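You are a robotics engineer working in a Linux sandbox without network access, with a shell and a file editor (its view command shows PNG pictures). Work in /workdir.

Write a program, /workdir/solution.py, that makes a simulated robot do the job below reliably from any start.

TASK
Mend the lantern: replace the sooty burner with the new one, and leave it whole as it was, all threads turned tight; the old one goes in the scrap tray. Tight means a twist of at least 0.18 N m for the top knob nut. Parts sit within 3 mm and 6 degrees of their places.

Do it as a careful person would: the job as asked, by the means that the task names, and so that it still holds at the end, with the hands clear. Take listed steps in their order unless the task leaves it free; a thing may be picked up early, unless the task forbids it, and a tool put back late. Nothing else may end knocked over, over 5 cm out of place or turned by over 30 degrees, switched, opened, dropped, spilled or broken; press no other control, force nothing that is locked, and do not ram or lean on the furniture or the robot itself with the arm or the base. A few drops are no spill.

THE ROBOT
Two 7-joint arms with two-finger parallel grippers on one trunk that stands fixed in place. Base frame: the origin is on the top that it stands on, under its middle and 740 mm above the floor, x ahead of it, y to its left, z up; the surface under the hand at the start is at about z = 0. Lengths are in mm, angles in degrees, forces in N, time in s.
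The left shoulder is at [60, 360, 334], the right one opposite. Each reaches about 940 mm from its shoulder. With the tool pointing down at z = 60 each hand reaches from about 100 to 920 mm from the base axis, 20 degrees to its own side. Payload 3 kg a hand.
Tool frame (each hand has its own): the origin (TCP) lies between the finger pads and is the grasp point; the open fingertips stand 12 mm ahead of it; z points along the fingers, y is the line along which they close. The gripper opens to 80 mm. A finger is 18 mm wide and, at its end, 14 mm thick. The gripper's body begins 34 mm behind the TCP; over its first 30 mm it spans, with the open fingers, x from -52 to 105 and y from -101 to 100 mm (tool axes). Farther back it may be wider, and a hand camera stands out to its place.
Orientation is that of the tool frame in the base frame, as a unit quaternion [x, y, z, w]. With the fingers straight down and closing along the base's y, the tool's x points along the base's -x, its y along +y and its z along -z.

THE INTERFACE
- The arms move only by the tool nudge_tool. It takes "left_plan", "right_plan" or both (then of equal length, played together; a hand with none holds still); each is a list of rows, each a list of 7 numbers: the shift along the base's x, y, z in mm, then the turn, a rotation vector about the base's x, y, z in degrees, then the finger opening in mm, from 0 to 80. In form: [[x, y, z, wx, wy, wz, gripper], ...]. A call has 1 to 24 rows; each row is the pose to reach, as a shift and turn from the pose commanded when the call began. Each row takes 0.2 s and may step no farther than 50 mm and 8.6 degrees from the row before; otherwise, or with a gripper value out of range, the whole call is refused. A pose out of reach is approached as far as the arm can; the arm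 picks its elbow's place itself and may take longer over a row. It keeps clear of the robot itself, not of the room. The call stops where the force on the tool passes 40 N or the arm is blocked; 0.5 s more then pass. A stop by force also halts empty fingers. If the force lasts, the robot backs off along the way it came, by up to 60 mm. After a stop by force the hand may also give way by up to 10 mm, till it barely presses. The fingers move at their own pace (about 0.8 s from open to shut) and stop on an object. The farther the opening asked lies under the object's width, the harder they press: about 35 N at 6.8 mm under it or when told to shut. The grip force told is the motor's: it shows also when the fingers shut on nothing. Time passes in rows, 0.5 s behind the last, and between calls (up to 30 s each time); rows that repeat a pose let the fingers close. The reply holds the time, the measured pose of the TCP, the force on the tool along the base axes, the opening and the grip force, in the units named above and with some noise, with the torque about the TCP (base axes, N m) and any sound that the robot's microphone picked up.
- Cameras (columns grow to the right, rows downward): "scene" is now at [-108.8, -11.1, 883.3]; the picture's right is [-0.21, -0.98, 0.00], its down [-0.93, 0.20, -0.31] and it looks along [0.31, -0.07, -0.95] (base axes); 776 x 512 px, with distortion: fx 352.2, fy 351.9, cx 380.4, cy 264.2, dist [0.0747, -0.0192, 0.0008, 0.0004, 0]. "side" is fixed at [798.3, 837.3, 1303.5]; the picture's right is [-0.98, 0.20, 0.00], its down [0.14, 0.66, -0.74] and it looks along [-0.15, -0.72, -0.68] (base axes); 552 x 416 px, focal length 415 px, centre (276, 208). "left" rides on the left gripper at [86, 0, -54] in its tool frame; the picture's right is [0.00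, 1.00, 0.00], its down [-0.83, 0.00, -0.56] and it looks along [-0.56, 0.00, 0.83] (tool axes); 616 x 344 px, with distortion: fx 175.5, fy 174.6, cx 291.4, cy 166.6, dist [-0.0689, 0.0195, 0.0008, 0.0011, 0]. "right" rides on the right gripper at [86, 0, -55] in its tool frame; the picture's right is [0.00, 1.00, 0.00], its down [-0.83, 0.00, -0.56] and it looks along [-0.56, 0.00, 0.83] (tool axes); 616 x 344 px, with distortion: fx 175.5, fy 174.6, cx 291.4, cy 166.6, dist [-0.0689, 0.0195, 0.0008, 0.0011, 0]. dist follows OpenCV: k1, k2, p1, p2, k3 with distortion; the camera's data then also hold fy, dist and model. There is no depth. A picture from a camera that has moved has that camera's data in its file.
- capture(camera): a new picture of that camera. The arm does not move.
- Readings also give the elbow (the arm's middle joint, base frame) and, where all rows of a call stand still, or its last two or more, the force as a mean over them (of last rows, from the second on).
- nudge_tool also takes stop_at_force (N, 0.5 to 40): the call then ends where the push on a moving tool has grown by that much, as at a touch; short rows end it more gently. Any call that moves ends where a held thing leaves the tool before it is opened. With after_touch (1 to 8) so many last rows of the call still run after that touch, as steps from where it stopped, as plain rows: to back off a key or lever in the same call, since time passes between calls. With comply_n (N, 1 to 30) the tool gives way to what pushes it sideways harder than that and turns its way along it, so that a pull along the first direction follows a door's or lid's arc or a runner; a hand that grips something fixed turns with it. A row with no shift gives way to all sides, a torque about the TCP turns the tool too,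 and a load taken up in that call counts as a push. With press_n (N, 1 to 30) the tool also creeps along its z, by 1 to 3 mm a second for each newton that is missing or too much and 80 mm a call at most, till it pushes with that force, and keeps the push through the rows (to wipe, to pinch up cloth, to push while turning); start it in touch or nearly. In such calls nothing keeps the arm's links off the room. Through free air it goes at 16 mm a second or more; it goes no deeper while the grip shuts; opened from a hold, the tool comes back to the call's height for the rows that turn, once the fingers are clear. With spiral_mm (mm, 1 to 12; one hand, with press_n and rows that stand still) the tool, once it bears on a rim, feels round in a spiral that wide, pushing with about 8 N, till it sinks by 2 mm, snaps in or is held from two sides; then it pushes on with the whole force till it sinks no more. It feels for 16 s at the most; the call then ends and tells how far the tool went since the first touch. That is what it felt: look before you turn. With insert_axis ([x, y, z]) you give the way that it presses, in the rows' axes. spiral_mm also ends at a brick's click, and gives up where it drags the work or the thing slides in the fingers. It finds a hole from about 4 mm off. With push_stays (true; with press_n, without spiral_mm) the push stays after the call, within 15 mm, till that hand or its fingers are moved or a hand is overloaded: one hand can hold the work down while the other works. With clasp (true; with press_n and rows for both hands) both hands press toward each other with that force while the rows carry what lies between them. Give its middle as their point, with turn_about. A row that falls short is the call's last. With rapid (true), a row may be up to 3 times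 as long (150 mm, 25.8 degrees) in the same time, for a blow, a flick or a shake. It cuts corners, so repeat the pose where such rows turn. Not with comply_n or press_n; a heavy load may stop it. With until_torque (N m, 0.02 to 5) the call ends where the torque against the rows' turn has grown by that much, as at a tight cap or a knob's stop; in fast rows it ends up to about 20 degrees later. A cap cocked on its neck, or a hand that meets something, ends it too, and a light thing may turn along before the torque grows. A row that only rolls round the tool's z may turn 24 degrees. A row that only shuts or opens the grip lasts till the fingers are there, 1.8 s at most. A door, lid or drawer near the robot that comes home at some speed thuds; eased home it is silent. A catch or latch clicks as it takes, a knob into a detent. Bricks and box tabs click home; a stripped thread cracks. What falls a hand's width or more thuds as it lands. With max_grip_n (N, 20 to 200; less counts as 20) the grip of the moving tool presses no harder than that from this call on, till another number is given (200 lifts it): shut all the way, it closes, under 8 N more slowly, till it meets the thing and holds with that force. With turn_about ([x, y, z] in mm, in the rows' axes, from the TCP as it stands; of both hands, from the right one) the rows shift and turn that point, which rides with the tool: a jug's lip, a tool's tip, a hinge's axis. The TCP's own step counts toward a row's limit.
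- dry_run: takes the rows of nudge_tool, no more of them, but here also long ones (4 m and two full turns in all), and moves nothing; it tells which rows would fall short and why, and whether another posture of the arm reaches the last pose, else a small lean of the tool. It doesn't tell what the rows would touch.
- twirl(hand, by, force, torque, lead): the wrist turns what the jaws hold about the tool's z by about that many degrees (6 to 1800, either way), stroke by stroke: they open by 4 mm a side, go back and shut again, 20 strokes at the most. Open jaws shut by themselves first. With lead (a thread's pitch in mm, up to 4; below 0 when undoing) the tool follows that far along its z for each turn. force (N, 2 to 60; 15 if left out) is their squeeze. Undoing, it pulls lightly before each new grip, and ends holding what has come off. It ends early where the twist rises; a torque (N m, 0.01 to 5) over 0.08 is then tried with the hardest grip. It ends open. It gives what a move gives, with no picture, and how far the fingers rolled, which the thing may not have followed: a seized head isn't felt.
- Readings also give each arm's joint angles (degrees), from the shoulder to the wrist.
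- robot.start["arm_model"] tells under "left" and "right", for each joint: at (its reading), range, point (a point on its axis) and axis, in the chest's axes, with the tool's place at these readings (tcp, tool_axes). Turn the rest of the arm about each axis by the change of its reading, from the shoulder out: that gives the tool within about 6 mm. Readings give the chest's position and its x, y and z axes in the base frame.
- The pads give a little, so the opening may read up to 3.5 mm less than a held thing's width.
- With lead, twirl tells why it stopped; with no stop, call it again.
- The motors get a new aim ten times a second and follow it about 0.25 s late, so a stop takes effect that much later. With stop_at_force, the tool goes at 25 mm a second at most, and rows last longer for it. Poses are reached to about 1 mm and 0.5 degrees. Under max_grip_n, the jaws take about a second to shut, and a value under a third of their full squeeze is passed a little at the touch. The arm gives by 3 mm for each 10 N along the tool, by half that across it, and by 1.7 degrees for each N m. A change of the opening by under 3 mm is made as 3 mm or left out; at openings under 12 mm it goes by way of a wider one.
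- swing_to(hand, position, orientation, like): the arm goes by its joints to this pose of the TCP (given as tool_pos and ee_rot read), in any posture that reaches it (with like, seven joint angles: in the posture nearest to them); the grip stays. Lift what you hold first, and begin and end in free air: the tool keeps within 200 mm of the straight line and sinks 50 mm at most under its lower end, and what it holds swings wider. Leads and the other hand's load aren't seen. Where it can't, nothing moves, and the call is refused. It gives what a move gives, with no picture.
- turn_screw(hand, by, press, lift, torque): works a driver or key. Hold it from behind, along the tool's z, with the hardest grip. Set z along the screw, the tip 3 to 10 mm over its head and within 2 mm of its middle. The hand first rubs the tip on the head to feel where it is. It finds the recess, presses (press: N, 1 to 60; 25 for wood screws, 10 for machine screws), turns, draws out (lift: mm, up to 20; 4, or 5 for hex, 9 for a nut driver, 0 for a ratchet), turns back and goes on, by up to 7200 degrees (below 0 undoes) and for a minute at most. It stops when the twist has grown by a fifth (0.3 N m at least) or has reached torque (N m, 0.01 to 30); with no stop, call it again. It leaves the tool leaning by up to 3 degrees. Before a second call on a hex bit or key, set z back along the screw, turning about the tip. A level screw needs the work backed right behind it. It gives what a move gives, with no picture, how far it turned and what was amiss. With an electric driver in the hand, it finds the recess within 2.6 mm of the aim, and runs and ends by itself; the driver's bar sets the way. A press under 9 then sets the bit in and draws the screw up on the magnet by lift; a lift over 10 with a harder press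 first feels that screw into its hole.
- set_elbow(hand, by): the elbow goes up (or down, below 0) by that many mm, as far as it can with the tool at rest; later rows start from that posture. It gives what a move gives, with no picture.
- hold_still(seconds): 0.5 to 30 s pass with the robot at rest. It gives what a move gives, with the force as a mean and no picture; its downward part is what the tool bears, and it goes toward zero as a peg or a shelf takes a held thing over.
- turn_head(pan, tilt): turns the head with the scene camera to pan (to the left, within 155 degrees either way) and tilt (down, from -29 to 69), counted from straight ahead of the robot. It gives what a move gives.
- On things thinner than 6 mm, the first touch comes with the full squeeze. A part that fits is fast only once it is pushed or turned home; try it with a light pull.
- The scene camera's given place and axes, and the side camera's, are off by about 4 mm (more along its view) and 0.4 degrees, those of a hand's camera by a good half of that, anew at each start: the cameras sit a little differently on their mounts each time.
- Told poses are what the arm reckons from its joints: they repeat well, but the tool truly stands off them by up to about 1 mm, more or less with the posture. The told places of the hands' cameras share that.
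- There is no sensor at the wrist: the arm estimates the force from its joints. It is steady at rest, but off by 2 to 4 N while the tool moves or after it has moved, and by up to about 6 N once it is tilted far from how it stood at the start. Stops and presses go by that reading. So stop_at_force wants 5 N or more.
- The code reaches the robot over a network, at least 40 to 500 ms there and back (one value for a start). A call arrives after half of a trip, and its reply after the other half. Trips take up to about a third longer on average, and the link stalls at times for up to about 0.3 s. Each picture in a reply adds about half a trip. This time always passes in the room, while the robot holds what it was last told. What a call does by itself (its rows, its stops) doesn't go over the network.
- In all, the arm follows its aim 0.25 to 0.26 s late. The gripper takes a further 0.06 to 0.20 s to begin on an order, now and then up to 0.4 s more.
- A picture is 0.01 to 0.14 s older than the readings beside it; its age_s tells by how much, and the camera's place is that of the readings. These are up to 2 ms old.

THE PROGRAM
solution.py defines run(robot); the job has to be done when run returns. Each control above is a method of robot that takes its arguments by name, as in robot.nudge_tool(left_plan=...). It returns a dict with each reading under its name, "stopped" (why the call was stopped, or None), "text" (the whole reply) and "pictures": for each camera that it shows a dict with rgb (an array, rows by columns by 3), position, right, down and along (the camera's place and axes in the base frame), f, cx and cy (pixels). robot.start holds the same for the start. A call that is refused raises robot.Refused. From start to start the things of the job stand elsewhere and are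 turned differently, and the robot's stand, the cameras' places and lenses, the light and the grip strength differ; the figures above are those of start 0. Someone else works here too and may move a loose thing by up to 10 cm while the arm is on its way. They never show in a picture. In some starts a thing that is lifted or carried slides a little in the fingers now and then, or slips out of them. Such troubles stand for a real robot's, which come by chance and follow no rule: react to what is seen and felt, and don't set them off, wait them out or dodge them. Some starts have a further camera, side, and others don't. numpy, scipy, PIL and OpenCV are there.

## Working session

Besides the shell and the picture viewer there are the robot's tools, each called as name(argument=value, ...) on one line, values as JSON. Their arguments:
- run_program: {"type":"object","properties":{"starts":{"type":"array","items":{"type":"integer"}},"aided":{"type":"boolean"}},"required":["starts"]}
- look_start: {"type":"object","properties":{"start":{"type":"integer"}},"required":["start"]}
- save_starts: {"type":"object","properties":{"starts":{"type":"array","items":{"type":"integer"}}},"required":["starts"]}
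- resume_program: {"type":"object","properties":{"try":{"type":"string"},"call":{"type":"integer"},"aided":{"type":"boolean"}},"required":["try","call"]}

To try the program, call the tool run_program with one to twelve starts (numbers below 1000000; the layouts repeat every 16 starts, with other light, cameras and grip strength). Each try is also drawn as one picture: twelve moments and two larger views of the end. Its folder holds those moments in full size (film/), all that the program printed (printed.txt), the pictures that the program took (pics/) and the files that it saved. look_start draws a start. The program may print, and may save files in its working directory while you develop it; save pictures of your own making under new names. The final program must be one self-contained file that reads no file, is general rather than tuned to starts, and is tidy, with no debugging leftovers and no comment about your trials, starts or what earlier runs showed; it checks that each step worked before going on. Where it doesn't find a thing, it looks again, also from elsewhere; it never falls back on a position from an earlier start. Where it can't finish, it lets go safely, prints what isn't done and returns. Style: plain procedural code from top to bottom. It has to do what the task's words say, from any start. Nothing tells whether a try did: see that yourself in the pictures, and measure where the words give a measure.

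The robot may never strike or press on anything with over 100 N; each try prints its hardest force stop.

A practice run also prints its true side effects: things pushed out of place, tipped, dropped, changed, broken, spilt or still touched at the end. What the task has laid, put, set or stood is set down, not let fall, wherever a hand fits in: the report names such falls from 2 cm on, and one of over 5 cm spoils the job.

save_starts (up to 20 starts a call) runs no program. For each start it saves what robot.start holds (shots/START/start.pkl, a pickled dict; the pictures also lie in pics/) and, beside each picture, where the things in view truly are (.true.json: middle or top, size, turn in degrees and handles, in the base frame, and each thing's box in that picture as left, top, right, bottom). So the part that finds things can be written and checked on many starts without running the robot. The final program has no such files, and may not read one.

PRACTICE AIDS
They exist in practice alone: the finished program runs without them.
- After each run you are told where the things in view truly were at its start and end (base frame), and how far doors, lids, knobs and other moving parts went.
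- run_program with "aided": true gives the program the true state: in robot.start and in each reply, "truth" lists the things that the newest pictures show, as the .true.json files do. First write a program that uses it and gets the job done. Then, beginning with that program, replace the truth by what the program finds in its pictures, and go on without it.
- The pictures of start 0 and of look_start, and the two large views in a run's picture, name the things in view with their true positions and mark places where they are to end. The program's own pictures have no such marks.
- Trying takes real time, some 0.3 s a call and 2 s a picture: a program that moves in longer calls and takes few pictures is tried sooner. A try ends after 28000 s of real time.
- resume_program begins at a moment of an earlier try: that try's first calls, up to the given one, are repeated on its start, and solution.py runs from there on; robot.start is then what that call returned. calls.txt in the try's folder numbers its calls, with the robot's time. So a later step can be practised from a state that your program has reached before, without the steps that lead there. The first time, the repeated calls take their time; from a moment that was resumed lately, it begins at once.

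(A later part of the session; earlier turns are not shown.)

```bash
cd /workdir; wc -l src/*.py dev/*.py; cat src/p0_head.py src/p1_arm.py
```

```text
    46 src/p0_head.py
   187 src/p1_arm.py
   112 src/p2_plan.py
   207 src/p3_move.py
    43 src/p4_know.py
   543 src/p5_job.py
    62 src/p6_see.py
    63 dev/aided.py
    27 dev/an1.py
    22 dev/an2.py
    11 dev/an3.py
    21 dev/an4.py
    18 dev/body0.py
    12 dev/d1.py
    14 dev/d2.py
     7 dev/d3.py
    11 dev/data.py
    16 dev/drawarm.py
    18 dev/e1.py
    18 dev/e2.py
     6 dev/e3.py
    25 dev/e4.py
     5 dev/ed.py
    58 dev/hooks.py
    30 dev/kin.py
    10 dev/layouts.py
    43 dev/lib0.py
    82 dev/mock.py
    17 dev/mont.py
    45 dev/mot0.py
    12 dev/shots.py
  1261 dev/sol_mock.py
    11 dev/t1.py
    11 dev/t10.py
    10 dev/t11.py
     9 dev/t12.py
    14 dev/t13.py
    14 dev/t14.py
    25 dev/t2.py
     9 dev/t3.py
    12 dev/t4.py
    23 dev/t5.py
    12 dev/t6.py
    10 dev/t7.py
    11 dev/t8.py
    11 dev/t9.py
    27 dev/v1.py
    30 dev/vis0.py
    12 dev/why.py
    27 dev/x1.py
    21 dev/x2.py
  3351 total
"""Mend the lantern: take it apart, change the burner, put it together and tighten the nut.

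Lengths are in mm, angles in degrees.  A pose is (x, y, z, heading, tilt): the fingers point
toward the heading, raised from straight down by the tilt, with the hand camera on top.
"""
import cv2
import numpy as np
from scipy.sparse.csgraph import dijkstra
from scipy.spatial.transform import Rotation


class Trouble(Exception):
    """The job cannot go on."""


class Missed(Exception):
    """A step did not work, or a thing was not where it had been: the step has to be planned anew."""


class Dropped(Missed):
    """A part has left the fingers."""


class Blocked(Missed):
    """The working arm has no clear way."""


# The parts on the lantern's rod, from the top down.  seat: height of the foot on the lantern;
# grip: height of the TCP over the foot; back: how far the TCP stays short of the axis, so that the
# rod clears the hand camera; width: what the fingers close on; squeeze: their force in N.
PART_KEYS = ('seat', 'height', 'radius', 'grip', 'back', 'tilt', 'width', 'squeeze')
PARTS = {name: dict(zip(PART_KEYS, values)) for name, values in {
    'nut': (190, 21, 15, 18, 0, 0, 28.2, 30),
    'shade': (160, 30, 62, 30.5, 0, 30, 39.1, 30),
    'chimney': (149, 23, 25, 20, 0, 30, 49, 25),
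    'shield': (145, 17, 33, 20.5, 0, 30, 22, 30),
    'globe': (75, 70, 29, 63, 0, 50, 57.4, 20),
    'mantle': (99, 36, 14, 27, 0, 50, 26, 20),
    'sooty burner': (75, 24, 17, 28.5, 3, 61, 20.1, 30),
    'burner': (75, 24, 17, 28.5, 3, 61, 20.1, 30)}.items()}
COVERS = ['shade', 'chimney', 'shield', 'globe', 'mantle']
WHOLE = ['burner'] + COVERS[::-1] + ['nut']
ROD_TOP, PITCH, THREAD_TURN = 198, 1, 2200
NUT_GRIP = PARTS['nut']['seat'] + PARTS['nut']['grip']
GIVE = 0.3  # how far the arm gives along the tool, in mm for each newton

# ---------------------------------------------------------------- the arms

SIDE = {'left': 1, 'right': -1}
OTHER = {'left': 'right', 'right': 'left'}
LOWEST = np.array([-164, -99, -164, 6, -164, -33, -209.])
HIGHEST = np.array([164, 99, 164, 174, 164, 179, 119.])
# The joints and the TCP of the upright right arm, from its shoulder.
POINTS = np.array([[0, 0, 0], [0, 0, 0], [0, 0, 316], [82.5, 0, 316], [0, 0, 700], [0, 0, 700],
                   [-88, 0, 807], [-88, 0, 907.]])
# Its shape as capsules: link, the two ends, radius.  Link 8 is the hand, counted from the TCP.
CAPSULES = [
    (0, (0, 0, -290), (0, 0, -200), 62), (0, (-90, 0, -285), (-45, 0, -285), 62),
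    (1, (0, 0, -170), (0, -20, -90), 60), (1, (0, -40, -50), (0, -75, 0), 58),
    (2, (0, 75, 0), (0, -20, 0), 58), (2, (0, 45, 45), (0, 20, 90), 58), (2, (0, 10, 140), (0, 0, 190), 58),
    (3, (10, 10, 250), (82, 60, 316), 55), (4, (82, 0, 316), (82, -60, 316), 53),
    (4, (45, -35, 350), (10, -10, 385), 55), (5, (0, 0, 440), (0, 10, 490), 57),
    (5, (0, 55, 530), (0, 92, 655), 38), (5, (0, 82, 700), (0, 40, 700), 50),
    (6, (0, -5, 700), (-45, 0, 695), 47), (6, (-88, 0, 665), (-88, 0, 735), 46),
    (7, (-88, 0, 775), (-88, 0, 775), 46), (8, (0, -75, -124), (0, 75, -124), 22),
    (8, (0, -72, -72), (0, 72, -72), 32), (8, (0, -82, -52), (0, 82, -52), 20),
    (8, (-38, -40, -58), (-38, 40, -58), 17), (8, (45, 0, -88), (45, 0, -88), 14),
    (8, (89, 0, -66), (89, 0, -66), 23)]
FINGER = np.array([[0, 7, 2, 11], [0, 13, -14, 12], [0, 20, -28, 13.]])
SWIVELS = np.array([1, 18, -18, 36, -36, 54, -54, 72, -72, 90, -90.])
# Resting postures that keep the shoulder housings and the forearms away from the work.
REST = {'left': np.array([-80, -4, 98, 42, 0, 40, -20.]), 'right': np.array([-112, 12, 107, 48, 0, 42, -20.])}


def capsule_balls(a, b, radius):
    a, b = np.array(a, float), np.array(b, float)
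    count = 1 + int(np.ceil(np.linalg.norm(b - a) / (1.2 * radius)))
    return np.column_stack([np.linspace(a, b, count), np.full(count, radius)])


BALL_LINK = np.concatenate([[c[0]] * len(capsule_balls(*c[1:])) for c in CAPSULES])
BALLS = np.vstack([capsule_balls(*c[1:]) for c in CAPSULES])
# The head's mast with its foot and bracket, and the space behind it, which the arms stay out of.
MAST = np.vstack([capsule_balls((-5, 0, 100), (-145, 0, 850), 22), capsule_balls((0, 0, 0), (0, 0, 45), 52),
                  capsule_balls((-90, 0, 90), (58, 0, 90), 27), capsule_balls((-150, 0, 100), (-290, 0, 850), 60)])
COLUMNS = np.vstack([capsule_balls((60, y, 50), (60, y, 334), 75) for y in (360, -360)])


def wrapped(angle):
    return (np.asarray(angle) + 180) % 360 - 180


def tool_axes(pose):
    """The tool's x, y and z axes as the columns of a matrix."""
    heading, tilt = np.radians(pose[..., 3]), np.radians(pose[..., 4])
    ch, sh, ct, st = np.cos(heading), np.sin(heading), np.cos(tilt), np.sin(tilt)
    return np.stack([np.stack([ch * ct, sh, ch * st], -1), np.stack([sh * ct, -ch, sh * st], -1),
                     np.stack([st, 0 * st, -ct], -1)], -2)


def link_frames(hand, q):
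    """For n postures: the axes (n, 9, 3, 3) and origins (n, 9, 3) of the base, the links and the TCP."""
    axes = np.tile(np.eye(3), (len(q), 9, 1, 1))
    origins = np.tile([60., 360 * SIDE[hand], 334], (len(q), 9, 1))
    for i in range(8):
        axes[:, i + 1] = axes[:, i]
        origins[:, i + 1] = origins[:, i] + axes[:, i] @ (POINTS[i] - POINTS[max(i - 1, 0)])
        if i < 7:
            angle = np.radians(q[:, i:i + 1]) * (1 if i % 2 else -SIDE[hand])
            a, b = (2, 0) if i % 2 else (0, 1)
            axes[:, i + 1, :, a] = np.cos(angle) * axes[:, i, :, a] + np.sin(angle) * axes[:, i, :, b]
            axes[:, i + 1, :, b] = np.cos(angle) * axes[:, i, :, b] - np.sin(angle) * axes[:, i, :, a]
    return axes, origins


def arm_balls(hand, q, gap=80):
    """Balls that cover the arm: centres (n, b, 3), radii and links."""
    axes, origins = link_frames(hand, q)
    finger = FINGER + [0, gap / 2, 0, 0]
    balls = np.vstack([BALLS, finger, finger * [1, -1, 1, 1]])
    link = np.concatenate([BALL_LINK, [8] * 6])
    local = (balls[:, :3] - np.vstack([POINTS[:1], POINTS[:7], POINTS[:1]])[link]) * [1, -SIDE[hand], 1]
    centres = [origins[:, k, None] + local[link == k] @ axes[:, k].transpose(0, 2, 1) for k in range(9)]
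    return np.concatenate(centres, 1), balls[:, 3], link


def track(hand, q, poses, rounds=2):
    """Move the postures to the poses by the least joint motion, as the arm does.

    Also gives a slack that is small where the arm falls short or comes near a singular posture.
    """
    goal = tool_axes(poses)
    for _ in range(rounds):
        axes, origins = link_frames(hand, q)
        spin = np.stack([axes[:, i + 1, :, 1] if i % 2 else -SIDE[hand] * axes[:, i + 1, :, 2] for i in range(7)], 1)
        jacobian = np.concatenate([np.cross(spin, origins[:, 8:] - origins[:, 1:8]), 300 * spin], 2)
        error = np.hstack([poses[:, :3] - origins[:, 8], 150 * np.cross(axes[:, 8], goal, axis=1).sum(2)])
        square = jacobian.transpose(0, 2, 1) @ jacobian + 30 * np.eye(6)
        step = np.degrees(jacobian @ np.linalg.solve(square, error[..., None]))[..., 0]
        q = q + step * np.minimum(1, 20 / (np.abs(step).max(1, keepdims=True) + 1e-9))
    return q, np.minimum(60 - 20 * np.abs(error).max(1), np.sqrt(np.linalg.eigvalsh(square)[:, 0]) / 2 - 24)


def postures(hand, poses):
    """For each pose a posture for each swivel of the elbow, in one stack (poses x swivels, 7)."""
    poses = np.repeat(poses, len(SWIVELS), 0)
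    goal, signs = tool_axes(poses), np.array([-SIDE[hand], 1, -SIDE[hand]])
    wrist = poses[:, :3] - 207 * goal[:, :, 2] - [60, 360 * SIDE[hand], 334]
    way = wrist / np.linalg.norm(wrist, axis=1, keepdims=True)
    span = np.clip(np.linalg.norm(wrist, axis=1) - 50, 230, 690)
    bend = np.degrees(np.arccos((span ** 2 - 326.6 ** 2 - 392.8 ** 2) / (2 * 326.6 * 392.8)))
    lift = np.degrees(np.arccos((span ** 2 + 326.6 ** 2 - 392.8 ** 2) / (2 * 326.6 * span)))
    upper = np.column_stack([np.arctan2(way[:, 1], way[:, 0]), np.radians(75.4 - lift) - np.arcsin(way[:, 2])])
    swivel = Rotation.from_rotvec(way * np.resize(SWIVELS, len(poses))[:, None], degrees=True)
    shoulder = (swivel * Rotation.from_euler('ZY', upper)).as_euler('ZYZ', degrees=True) * signs
    mirrored = wrapped(shoulder * [1, -1, 1] + [180, 0, 180])
    nearer = np.abs(mirrored).sum(1, keepdims=True) < np.abs(shoulder).sum(1, keepdims=True)
    q = np.column_stack([np.where(nearer, mirrored, shoulder), bend + 26.8, np.zeros((len(poses), 3))])
    remaining = link_frames(hand, q)[0][:, 4].transpose(0, 2, 1) @ goal
    q[:, 4:] = Rotation.from_matrix(remaining).as_euler('ZYZ', degrees=True) * signs
    middle = (LOWEST + HIGHEST) / 2
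    return wrapped(track(hand, q, poses, 12)[0] - middle) + middle


def distances(a, b):
    """Between all points of a (..., i, 3) and of b (..., j, 3)."""
    square = (a ** 2).sum(-1)[..., None] + (b ** 2).sum(-1)[..., None, :] - 2 * a @ np.swapaxes(b, -1, -2)
    return np.sqrt(np.maximum(square, 0))


def block_distances(points, blocks):
    """From points to upright blocks with round corners: x, y, turn, half length, half width, radius, top."""
    x, y, turn, length, width, radius, top = np.asarray(blocks, np.float32).reshape(-1, 7).T
    points = points.astype(np.float32)
    dx, dy, c, s = points[..., :1] - x, points[..., 1:2] - y, np.cos(np.radians(turn)), np.sin(np.radians(turn))
    along, across = np.maximum(np.abs(dx * c + dy * s) - length, 0), np.maximum(np.abs(dy * c - dx * s) - width, 0)
    beside, above = np.sqrt(along ** 2 + across ** 2) - radius, points[..., 2:] - top
    return np.sqrt(np.maximum(beside, 0) ** 2 + np.maximum(above, 0) ** 2) + np.minimum(np.maximum(beside, above), 0)


def slack(world, hand, q, gap=80, load=None):
    """How much room each posture has beyond the safety margins.

    load is the radius of a held part and how far it hangs under the TCP.
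    """
    centres, radii, link = arm_balls(hand, q, gap)
    outer, inner, in_hand = link >= 3, link <= 2, link == 8
    tcp = link_frames(hand, q)[1][:, 8]
    other, other_radii, _ = arm_balls(OTHER[hand], world['joints'][OTHER[hand]][None])
    fixed = np.vstack([np.column_stack([other[0], other_radii + 24]), MAST + [0, 0, 0, 18]]).astype(np.float32)
    room = [(distances(centres[:, outer].astype(np.float32), fixed[:, :3]) - fixed[:, 3]).min(2) - radii[outer],
            (distances(centres[:, link >= 6], centres[:, inner]) - radii[inner]).min(2) - radii[link >= 6] - 24,
            np.minimum(q - LOWEST, HIGHEST - q) - 5]
    blocks = np.vstack(list(world['blocks'].values()))
    handled = np.hypot(tcp[:, :1] - blocks[:, 0], tcp[:, 1:2] - blocks[:, 1]) < 12
    apart = block_distances(centres[:, outer], blocks) - (radii + np.where(in_hand, 5, 14))[outer, None]
    room.append(np.where(handled[:, None] & in_hand[outer, None], 99, apart).min(2))
    arm = outer & ~in_hand
    room.append(centres[:, arm, 2] - radii[arm] - 14)
    room += [780 - np.abs(centres[:, outer, 1]) - radii[outer], centres[:, outer, 0] - radii[outer] + 330]
    if load:
        grown = blocks + [0, 0, 0, 0, 0, load[0], 0]
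        room.append(np.where(handled, 99, block_distances(tcp - [0, 0, load[1]], grown) - 5))
        room.append(distances(tcp - [0, 0, load[1] / 2], fixed[:, :3]) - fixed[:, 3] - load[0] + 8)
    return np.hstack(room).min(1)


def between(a, b, mm=45, degrees=7.5):
    """The poses from a (left out) to b in even steps; a and b may be stacks of poses."""
    change = np.abs(b - a)
    steps = max(np.linalg.norm(change[..., :3], axis=-1).max() / mm,
                np.linalg.norm(change[..., 3:], axis=-1).max() / degrees, 1)
    return np.linspace(a, b, int(np.ceil(steps)) + 1)[1:]


def follow(world, hand, q, paths, gap=80, load=None):
    """Play n paths (n, k, 5) from the postures q: the last postures and the least slack on the way."""
    q, least = q.copy(), np.full(len(q), 99.)
    for k in range(1, paths.shape[1]):
        alive = np.flatnonzero(least > -12)
        if len(alive) == 0 or np.allclose(paths[alive, k - 1], paths[alive, k]):
            continue
        for poses in between(paths[alive, k - 1], paths[alive, k], 45, 12):
            keep = least[alive] > -12
            now = alive[keep]
            if len(now):
                moved, ease = track(hand, q[now], poses[keep], 3)
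                smooth = 2 * (32 - np.abs(moved - q[now]).max(1))
                least[now] = np.minimum.reduce([least[now], ease, smooth, slack(world, hand, moved, gap, load)])
                q[now] = moved
    return q, least
```

```bash
cd /workdir; cat src/p2_plan.py src/p3_move.py
```

```text
# ---------------------------------------------------------------- planning

AMPLE, SCANT = 6, -8
TRAVEL_HEIGHT, SWING_HEIGHT = 245, 330
HEADINGS = np.arange(-180, 180, 5.)


def at_height(poses, z):
    poses = np.array(poses, float)
    poses[..., 2] = z
    return poses


def visits(x, y, steps, headings=HEADINGS):
    """A chain of poses for each place and heading (n, k, 5); a step is (distance back, z, tilt)."""
    back, z, tilt = np.array(steps, float).T
    x, y, headings = (np.reshape(values, (-1, 1)) for values in (x, y, headings))
    x, y = x - back * np.cos(np.radians(headings)), y - back * np.sin(np.radians(headings))
    return np.stack(np.broadcast_arrays(x, y, z, headings, tilt), -1)


def promising(world, hand, chains, costs, gap):
    """The chains, with their costs, that leave room for the hand and the wrist at their lowest pose."""
    poses = chains[:, chains[0, :, 2].argmin()] if len(chains) else np.zeros((0, 5))
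    axes, finger = tool_axes(poses), FINGER + [0, gap / 2, 0, 0]
    balls = np.vstack([BALLS[BALL_LINK == 8], finger, finger * [1, -1, 1, 1], [[0, 0, -132, 55], [0, 0, -200, 55]]])
    centres = poses[:, None, :3] + balls[:, :3] @ axes.transpose(0, 2, 1)
    blocks = np.vstack(list(world['blocks'].values()))
    handled = np.hypot(poses[:, :1] - blocks[:, 0], poses[:, 1:2] - blocks[:, 1]) < 12
    apart = np.where(handled[:, None], 99, block_distances(centres, blocks)).min(2)
    body = np.vstack([MAST + [0, 0, 0, 13], COLUMNS])
    room = (np.minimum(apart, (distances(centres, body[:, :3]) - body[:, 3]).min(2)) - balls[:, 3] - 5).min(1)
    reach = np.linalg.norm(centres[:, -1] - [60, 360 * SIDE[hand], 334], axis=1)
    keep = (room > SCANT) & (reach > 170) & (reach < 790)
    return chains[keep], (costs + np.maximum(2 * AMPLE - room, 0) / 2 + np.maximum(300 - reach, 0) / 40)[keep]


def straight_ways(world, hand, chains, costs, gap, load):
    """Ways up, across and through a chain that keep the arm's posture: (score, slack, path), best first."""
    start, q, found = world['pose'][hand], world['joints'][hand][None], []
    chains = chains.copy()
    turns = wrapped(chains[:, 0, 3] - start[3])
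    chains[..., 3] += (start[3] + turns - chains[:, 0, 3])[:, None]
    costs = costs + np.abs(turns) / 40
    for level, extra in ((max(TRAVEL_HEIGHT, 215 + (load[1] if load else 0)), 0), (380, 2)):
        up = at_height(start, max(level, start[2]))
        risen = q
        for pose in between(start, up):
            risen = track(hand, risen, pose[None], 3)[0]
        if extra and slack(world, hand, risen, gap, load)[0] < 0:
            break
        for batch in np.split(np.argsort(costs)[:1400], [12, 90, 300, 700]):
            if len(batch) == 0 or (found and found[0][0] >= 1.5 * AMPLE - costs[batch[0]] - extra):
                break
            over = at_height(chains[batch, :1], np.maximum(level, chains[batch, :1, 2]))
            paths = np.concatenate([np.broadcast_to(up, over.shape), over, chains[batch]], 1)
            least = follow(world, hand, np.tile(risen, (len(batch), 1)), paths, gap, load)[1]
            found += [(min(room, 2 * AMPLE) - cost - extra, room, path)
                      for room, cost, path in zip(least, costs[batch], paths) if room > SCANT]
            found.sort(key=lambda way: -way[0])
    return found


def swing_slack(world, hand, q, gap, load):
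    """The slack of postures that a swing passes, where the TCP has to stay high."""
    heights = link_frames(hand, np.vstack([world['joints'][hand], q]))[1][:, 8, 2]
    return np.minimum(slack(world, hand, q, gap, load), (heights[1:] - min(270, heights[0] - 25)) / 2)


def joint_way(world, hand, goals, prices, gap, load):
    """The postures on the cheapest clear way in joint space to one of the goals; none if there is no way."""
    dice, ends = world['dice'], np.vstack([world['joints'][hand], goals, REST[hand]])
    vias = ends[0] + (ends[dice.integers(len(ends), size=900)] - ends[0]) * dice.uniform(size=(900, 1))
    vias += dice.normal(0, [32, 28, 32, 28, 20, 20, 20], vias.shape)
    nodes = np.vstack([ends, vias[swing_slack(world, hand, vias, gap, load) > 4 * AMPLE][:120]])
    weights, checked = distances(nodes, nodes) / 70 + 1, set()
    for _ in range(500):
        totals, before = dijkstra(weights, indices=0, return_predecessors=True)
        way = [1 + np.argmin(totals[1:1 + len(goals)] + prices)]
        while way[0] > 0:
            way.insert(0, before[way[0]])
        if way[0] < 0:
            break
        if checked >= set(zip(way, way[1:])):
            return nodes[way[1:]]
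        for i, j in set(zip(way, way[1:])) - checked:
            q = np.linspace(nodes[i], nodes[j], 2 + int(np.abs(nodes[j] - nodes[i]).max() / 6))[1:]
            rooms = swing_slack(world, hand, q, gap, load)
            enough = min(2 * AMPLE, rooms[-1], slack(world, hand, nodes[i][None], gap, load)[0])
            if rooms.min() < min(0, enough - 2):
                weights[i, j] = np.inf
            elif len(checked) < 200:
                weights[i, j] += max(enough - rooms.min(), 0)
            checked.add((i, j))
    return []


def high_postures(world, hand, chains, costs, gap, load, tries=120):
    """Postures above the chains from which they can be played: postures, slack and chain numbers, best first."""
    numbers = np.argsort(costs + world['dice'].uniform(0, 2, len(costs)))[:tries]
    bottom = chains[0, :, 2].argmin()
    q = postures(hand, chains[numbers, bottom])
    numbers = np.repeat(numbers, len(SWIVELS))
    least = np.minimum(slack(world, hand, q, gap, load), track(hand, q, chains[numbers, bottom], 1)[1])
    keep = np.argsort(costs[numbers] - np.minimum(least, 3 * AMPLE))[:150]
    back = chains[numbers[keep], bottom::-1]
    back = np.concatenate([back, at_height(back[:, -1:], np.maximum(back[:, -1:, 2], SWING_HEIGHT))], 1)
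    q, room = follow(world, hand, q[keep], back, gap, load)
    least, numbers = np.minimum(least[keep], room), numbers[keep]
    best = np.argsort(costs[numbers] - np.minimum(least, 3 * AMPLE))[:40]
    best = best[least[best] > SCANT]
    return q[best], least[best], numbers[best]
# ---------------------------------------------------------------- moving


def note(world, reply):
    world['reply'] = reply
    for hand in SIDE:
        world['joints'][hand] = np.array(reply[hand + '_joint angles'], float)
    return reply


def tool(world, hand):
    """The measured place and axes of a tool."""
    reply = world['reply']
    return np.array(reply[hand + '_tool_pos'], float), Rotation.from_quat(reply[hand + '_ee_rot']).as_matrix()


def aim_here(world, hand):
    """Take the measured pose as the commanded one, as the robot does after a stop."""
    place, axes = world['aim'][hand] = tool(world, hand)
    heading, tilt = np.degrees(np.arctan2([axes[0, 1], axes[2, 0]], [-axes[1, 1], -axes[2, 2]]))
    world['pose'][hand] = np.array([*place, heading, tilt])


def aim_at(world, pose):
    """Note the pose that the working hand has been told."""
    world['pose'][world['hand']], world['aim'][world['hand']] = pose, (pose[:3], tool_axes(pose))


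def nudge(world, rows, **options):
    return note(world, world['robot'].nudge_tool(**{world['hand'] + '_plan': np.array(rows, float).tolist()}, **options))


def rows_to(world, poses):
    place, axes = world['aim'][world['hand']]
    turns = Rotation.from_matrix(tool_axes(poses) @ axes.T).as_rotvec(degrees=True)
    for i in range(1, len(turns)):
        if np.linalg.norm(turns[i] - turns[i - 1]) > 180:
            turns[i] *= 1 - 360 / np.linalg.norm(turns[i])
    return np.column_stack([poses[:, :3] - place, turns, np.full(len(poses), world['gap'][world['hand']])])


def check_held(world):
    """Raise Dropped if the part that the hand should hold has left it."""
    name = world['held']
    if name and world['reply'][world['hand'] + '_finger_gap'] < PARTS[name]['width'] - 5:
        world['held'] = None
        raise Dropped(name)


def glide(world, path, mm=45, **options):
    """Move the working hand through the poses; gives False if it was stopped or held back."""
    hand = world['hand']
    path = np.vstack([world['pose'][hand], path])
    path[:, 3] += path[0, 3] + wrapped(path[1, 3] - path[0, 3]) - path[1, 3]
    path[0] = world['pose'][hand]
    legs = [between(a, b, mm) for a, b in zip(path, path[1:]) if not np.allclose(a, b, atol=0.05)]
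    poses = np.vstack([np.vstack([leg, leg[-1:]]) for leg in legs])[:-1] if legs else path[-1:]
    while len(poses):
        turned = np.abs(poses[:24, 3:] - world['pose'][hand][3:]).sum(1) > 95
        count = turned.argmax() if turned.any() else 24
        reply = nudge(world, rows_to(world, poses[:count]), **options)
        last, poses = poses[:count][-1], poses[count:]
        aim_at(world, last)
        stopped = reply['stopped'] or 'out of reach' in reply['text']
        if stopped or np.linalg.norm(tool(world, hand)[0] - last[:3]) > 6:
            aim_here(world, hand)
            check_held(world)
            return False
    check_held(world)
    return True


def here(world, **changes):
    """The commanded pose of the working hand with some of x, y, z, heading and tilt changed."""
    pose = world['pose'][world['hand']].copy()
    for i, key in enumerate(('x', 'y', 'z', 'heading', 'tilt')):
        pose[i] = changes.get(key, pose[i])
    return pose


def set_gap(world, gap, **options):
    """Open or shut the fingers and give the opening that they reach."""
    world['gap'][world['hand']] = gap
    nudge(world, [[0, 0, 0, 0, 0, 0, gap]], **options)
    return world['reply'][world['hand'] + '_finger_gap']


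def swing(world, hand, way):
    """Swing through the postures in stretches that are nearly straight; gives False if the robot refuses."""
    for goal in way:
        start = world['joints'][hand]
        for count in (1, 2, 3, 4):
            tcp = link_frames(hand, np.linspace(start, goal, 2 * count + 1))[1][:, 8]
            sag = np.minimum(tcp[:-1:2, 2], tcp[2::2, 2]) - tcp[1::2, 2]
            if np.linalg.norm(tcp[1::2] - (tcp[:-1:2] + tcp[2::2]) / 2, axis=1).max() < 130 and sag.max() < 25:
                break
        for q in np.linspace(start, goal, count + 1)[1:]:
            axes, origins = link_frames(hand, q[None])
            try:
                reply = note(world, world['robot'].swing_to(
                    hand=hand, position=origins[0, 8].tolist(), like=q.tolist(),
                    orientation=Rotation.from_matrix(axes[0, 8]).as_quat().tolist()))
            except world['robot'].Refused:
                return False
            aim_here(world, hand)
            check_held(world)
            if reply['stopped'] or np.abs(world['joints'][hand] - q).max() > 25:
                return False
    return True


def open_gap(part):
    return min(80, part['width'] + 24)


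def load_of(world):
    """The finger opening to allow for, and the radius and hang of the held part."""
    part = PARTS.get(world['held'])
    if part:
        return open_gap(part), (part['radius'], part['grip'])
    return world['gap'][world['hand']], None


def rise(world):
    """Bring the working hand up to where it may swing."""
    x, y, z, heading, tilt = here(world)
    if z < SWING_HEIGHT - 20:
        dx, dy, turn = (grid.ravel() for grid in np.meshgrid([0, 70, -70], [0, 70, -70], [0, 20, -20]))
        chains = visits(x + dx, y + dy, [(0, SWING_HEIGHT, tilt)], heading + turn)
        ways = straight_ways(world, world['hand'], chains, np.hypot(dx, dy) / 40, *load_of(world))
        glide(world, ways[0][2] if ways and ways[0][1] > 0 else [here(world, z=max(z, TRAVEL_HEIGHT))])


def rest(world, hand):
    """Put an arm in its resting posture, well above the work."""
    world['hand'] = hand
    for _ in range(4):
        q = world['joints'][hand]
        if np.abs(q - REST[hand]).max() < 12:
            return
        rise(world)
        swing(world, hand, joint_way(world, hand, REST[hand][None], 0, *load_of(world)))
    raise Trouble('the %s arm found no way to its resting place' % hand)


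def use(world, hand):
    if hand != world['hand']:
        rest(world, world['hand'])
        world['hand'] = hand


def reachable(world, path):
    """Ask the robot whether the arm would get through the path."""
    path = np.vstack([here(world), path])
    poses = np.vstack([between(a, b, 1000, 80) for a, b in zip(path, path[1:])])
    reply = world['robot'].dry_run(**{world['hand'] + '_plan': rows_to(world, poses[:24]).tolist()})
    return 'fall short' not in reply['text']


def visit(world, chains, costs=0, upto=0):
    """Take the working hand to the best of the chains, as far as its pose number upto; gives that chain."""
    hand, (gap, load), needed = world['hand'], load_of(world), AMPLE
    chains, costs = promising(world, hand, chains, costs, gap)
    for attempt in range(6 if len(chains) else 0):
        level = np.abs(tool_axes(here(world)) - world['aim'][hand][1]).max() < 0.08 and here(world)[2] < 700
        ways = straight_ways(world, hand, chains, costs, gap, load) if level else []
        score, room = ways[0][:2] if ways else (-99, -99)
        if room < needed or score < AMPLE - 5 - costs.min():
            rooms, numbers = high_postures(world, hand, chains, costs, gap, load)[1:]
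            better = len(rooms) and attempt < 2 and min(rooms[0], 2 * AMPLE) - costs[numbers[0]] > score + 5
        else:
            better = False
        path = None if better else next((way[2] for way in ways[:4] if reachable(world, way[2])), None)
        if path is not None:
            if glide(world, path[:3 + upto]):
                path[:, 3] += here(world)[3] - path[2 + upto, 3]
                return path[2:]
            glide(world, [here(world, z=max(here(world)[2], TRAVEL_HEIGHT))], 20)
            continue
        rise(world)
        high, rooms, numbers = high_postures(world, hand, chains, costs, gap, load)
        if len(high):
            prices = costs[numbers] - np.minimum(rooms, 3 * AMPLE)
            swing(world, hand, joint_way(world, hand, high, prices, gap, load))
        needed = 0
    raise Blocked('the %s arm found no clear way' % hand)


def room_for(world, hand, chains, costs, gap):
    """How much room a hand has for the best few of the chains, with the other arm at rest."""
    chains, costs = promising(world, hand, chains, costs, gap)
    rooms = high_postures(dict(world, joints=REST), hand, chains, costs, gap, None)[1] if len(chains) else []
    return np.sort(np.append(rooms, [SCANT - 20] * 3))[-3:].mean()


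def best_hand(world, gap, *errands):
    """The hand with the most room for all the errands (chains and costs), and that room.

    The hand at work is kept if it has enough.
    """
    rooms = {}
    for hand in (world['hand'], OTHER[world['hand']]):
        rooms[hand] = min(room_for(world, hand, *errand, gap) for errand in errands) - 3 * len(rooms) - world['doubt'][hand]
        if rooms[hand] >= AMPLE:
            break
    hand = max(rooms, key=rooms.get)
    return hand, rooms[hand]
```

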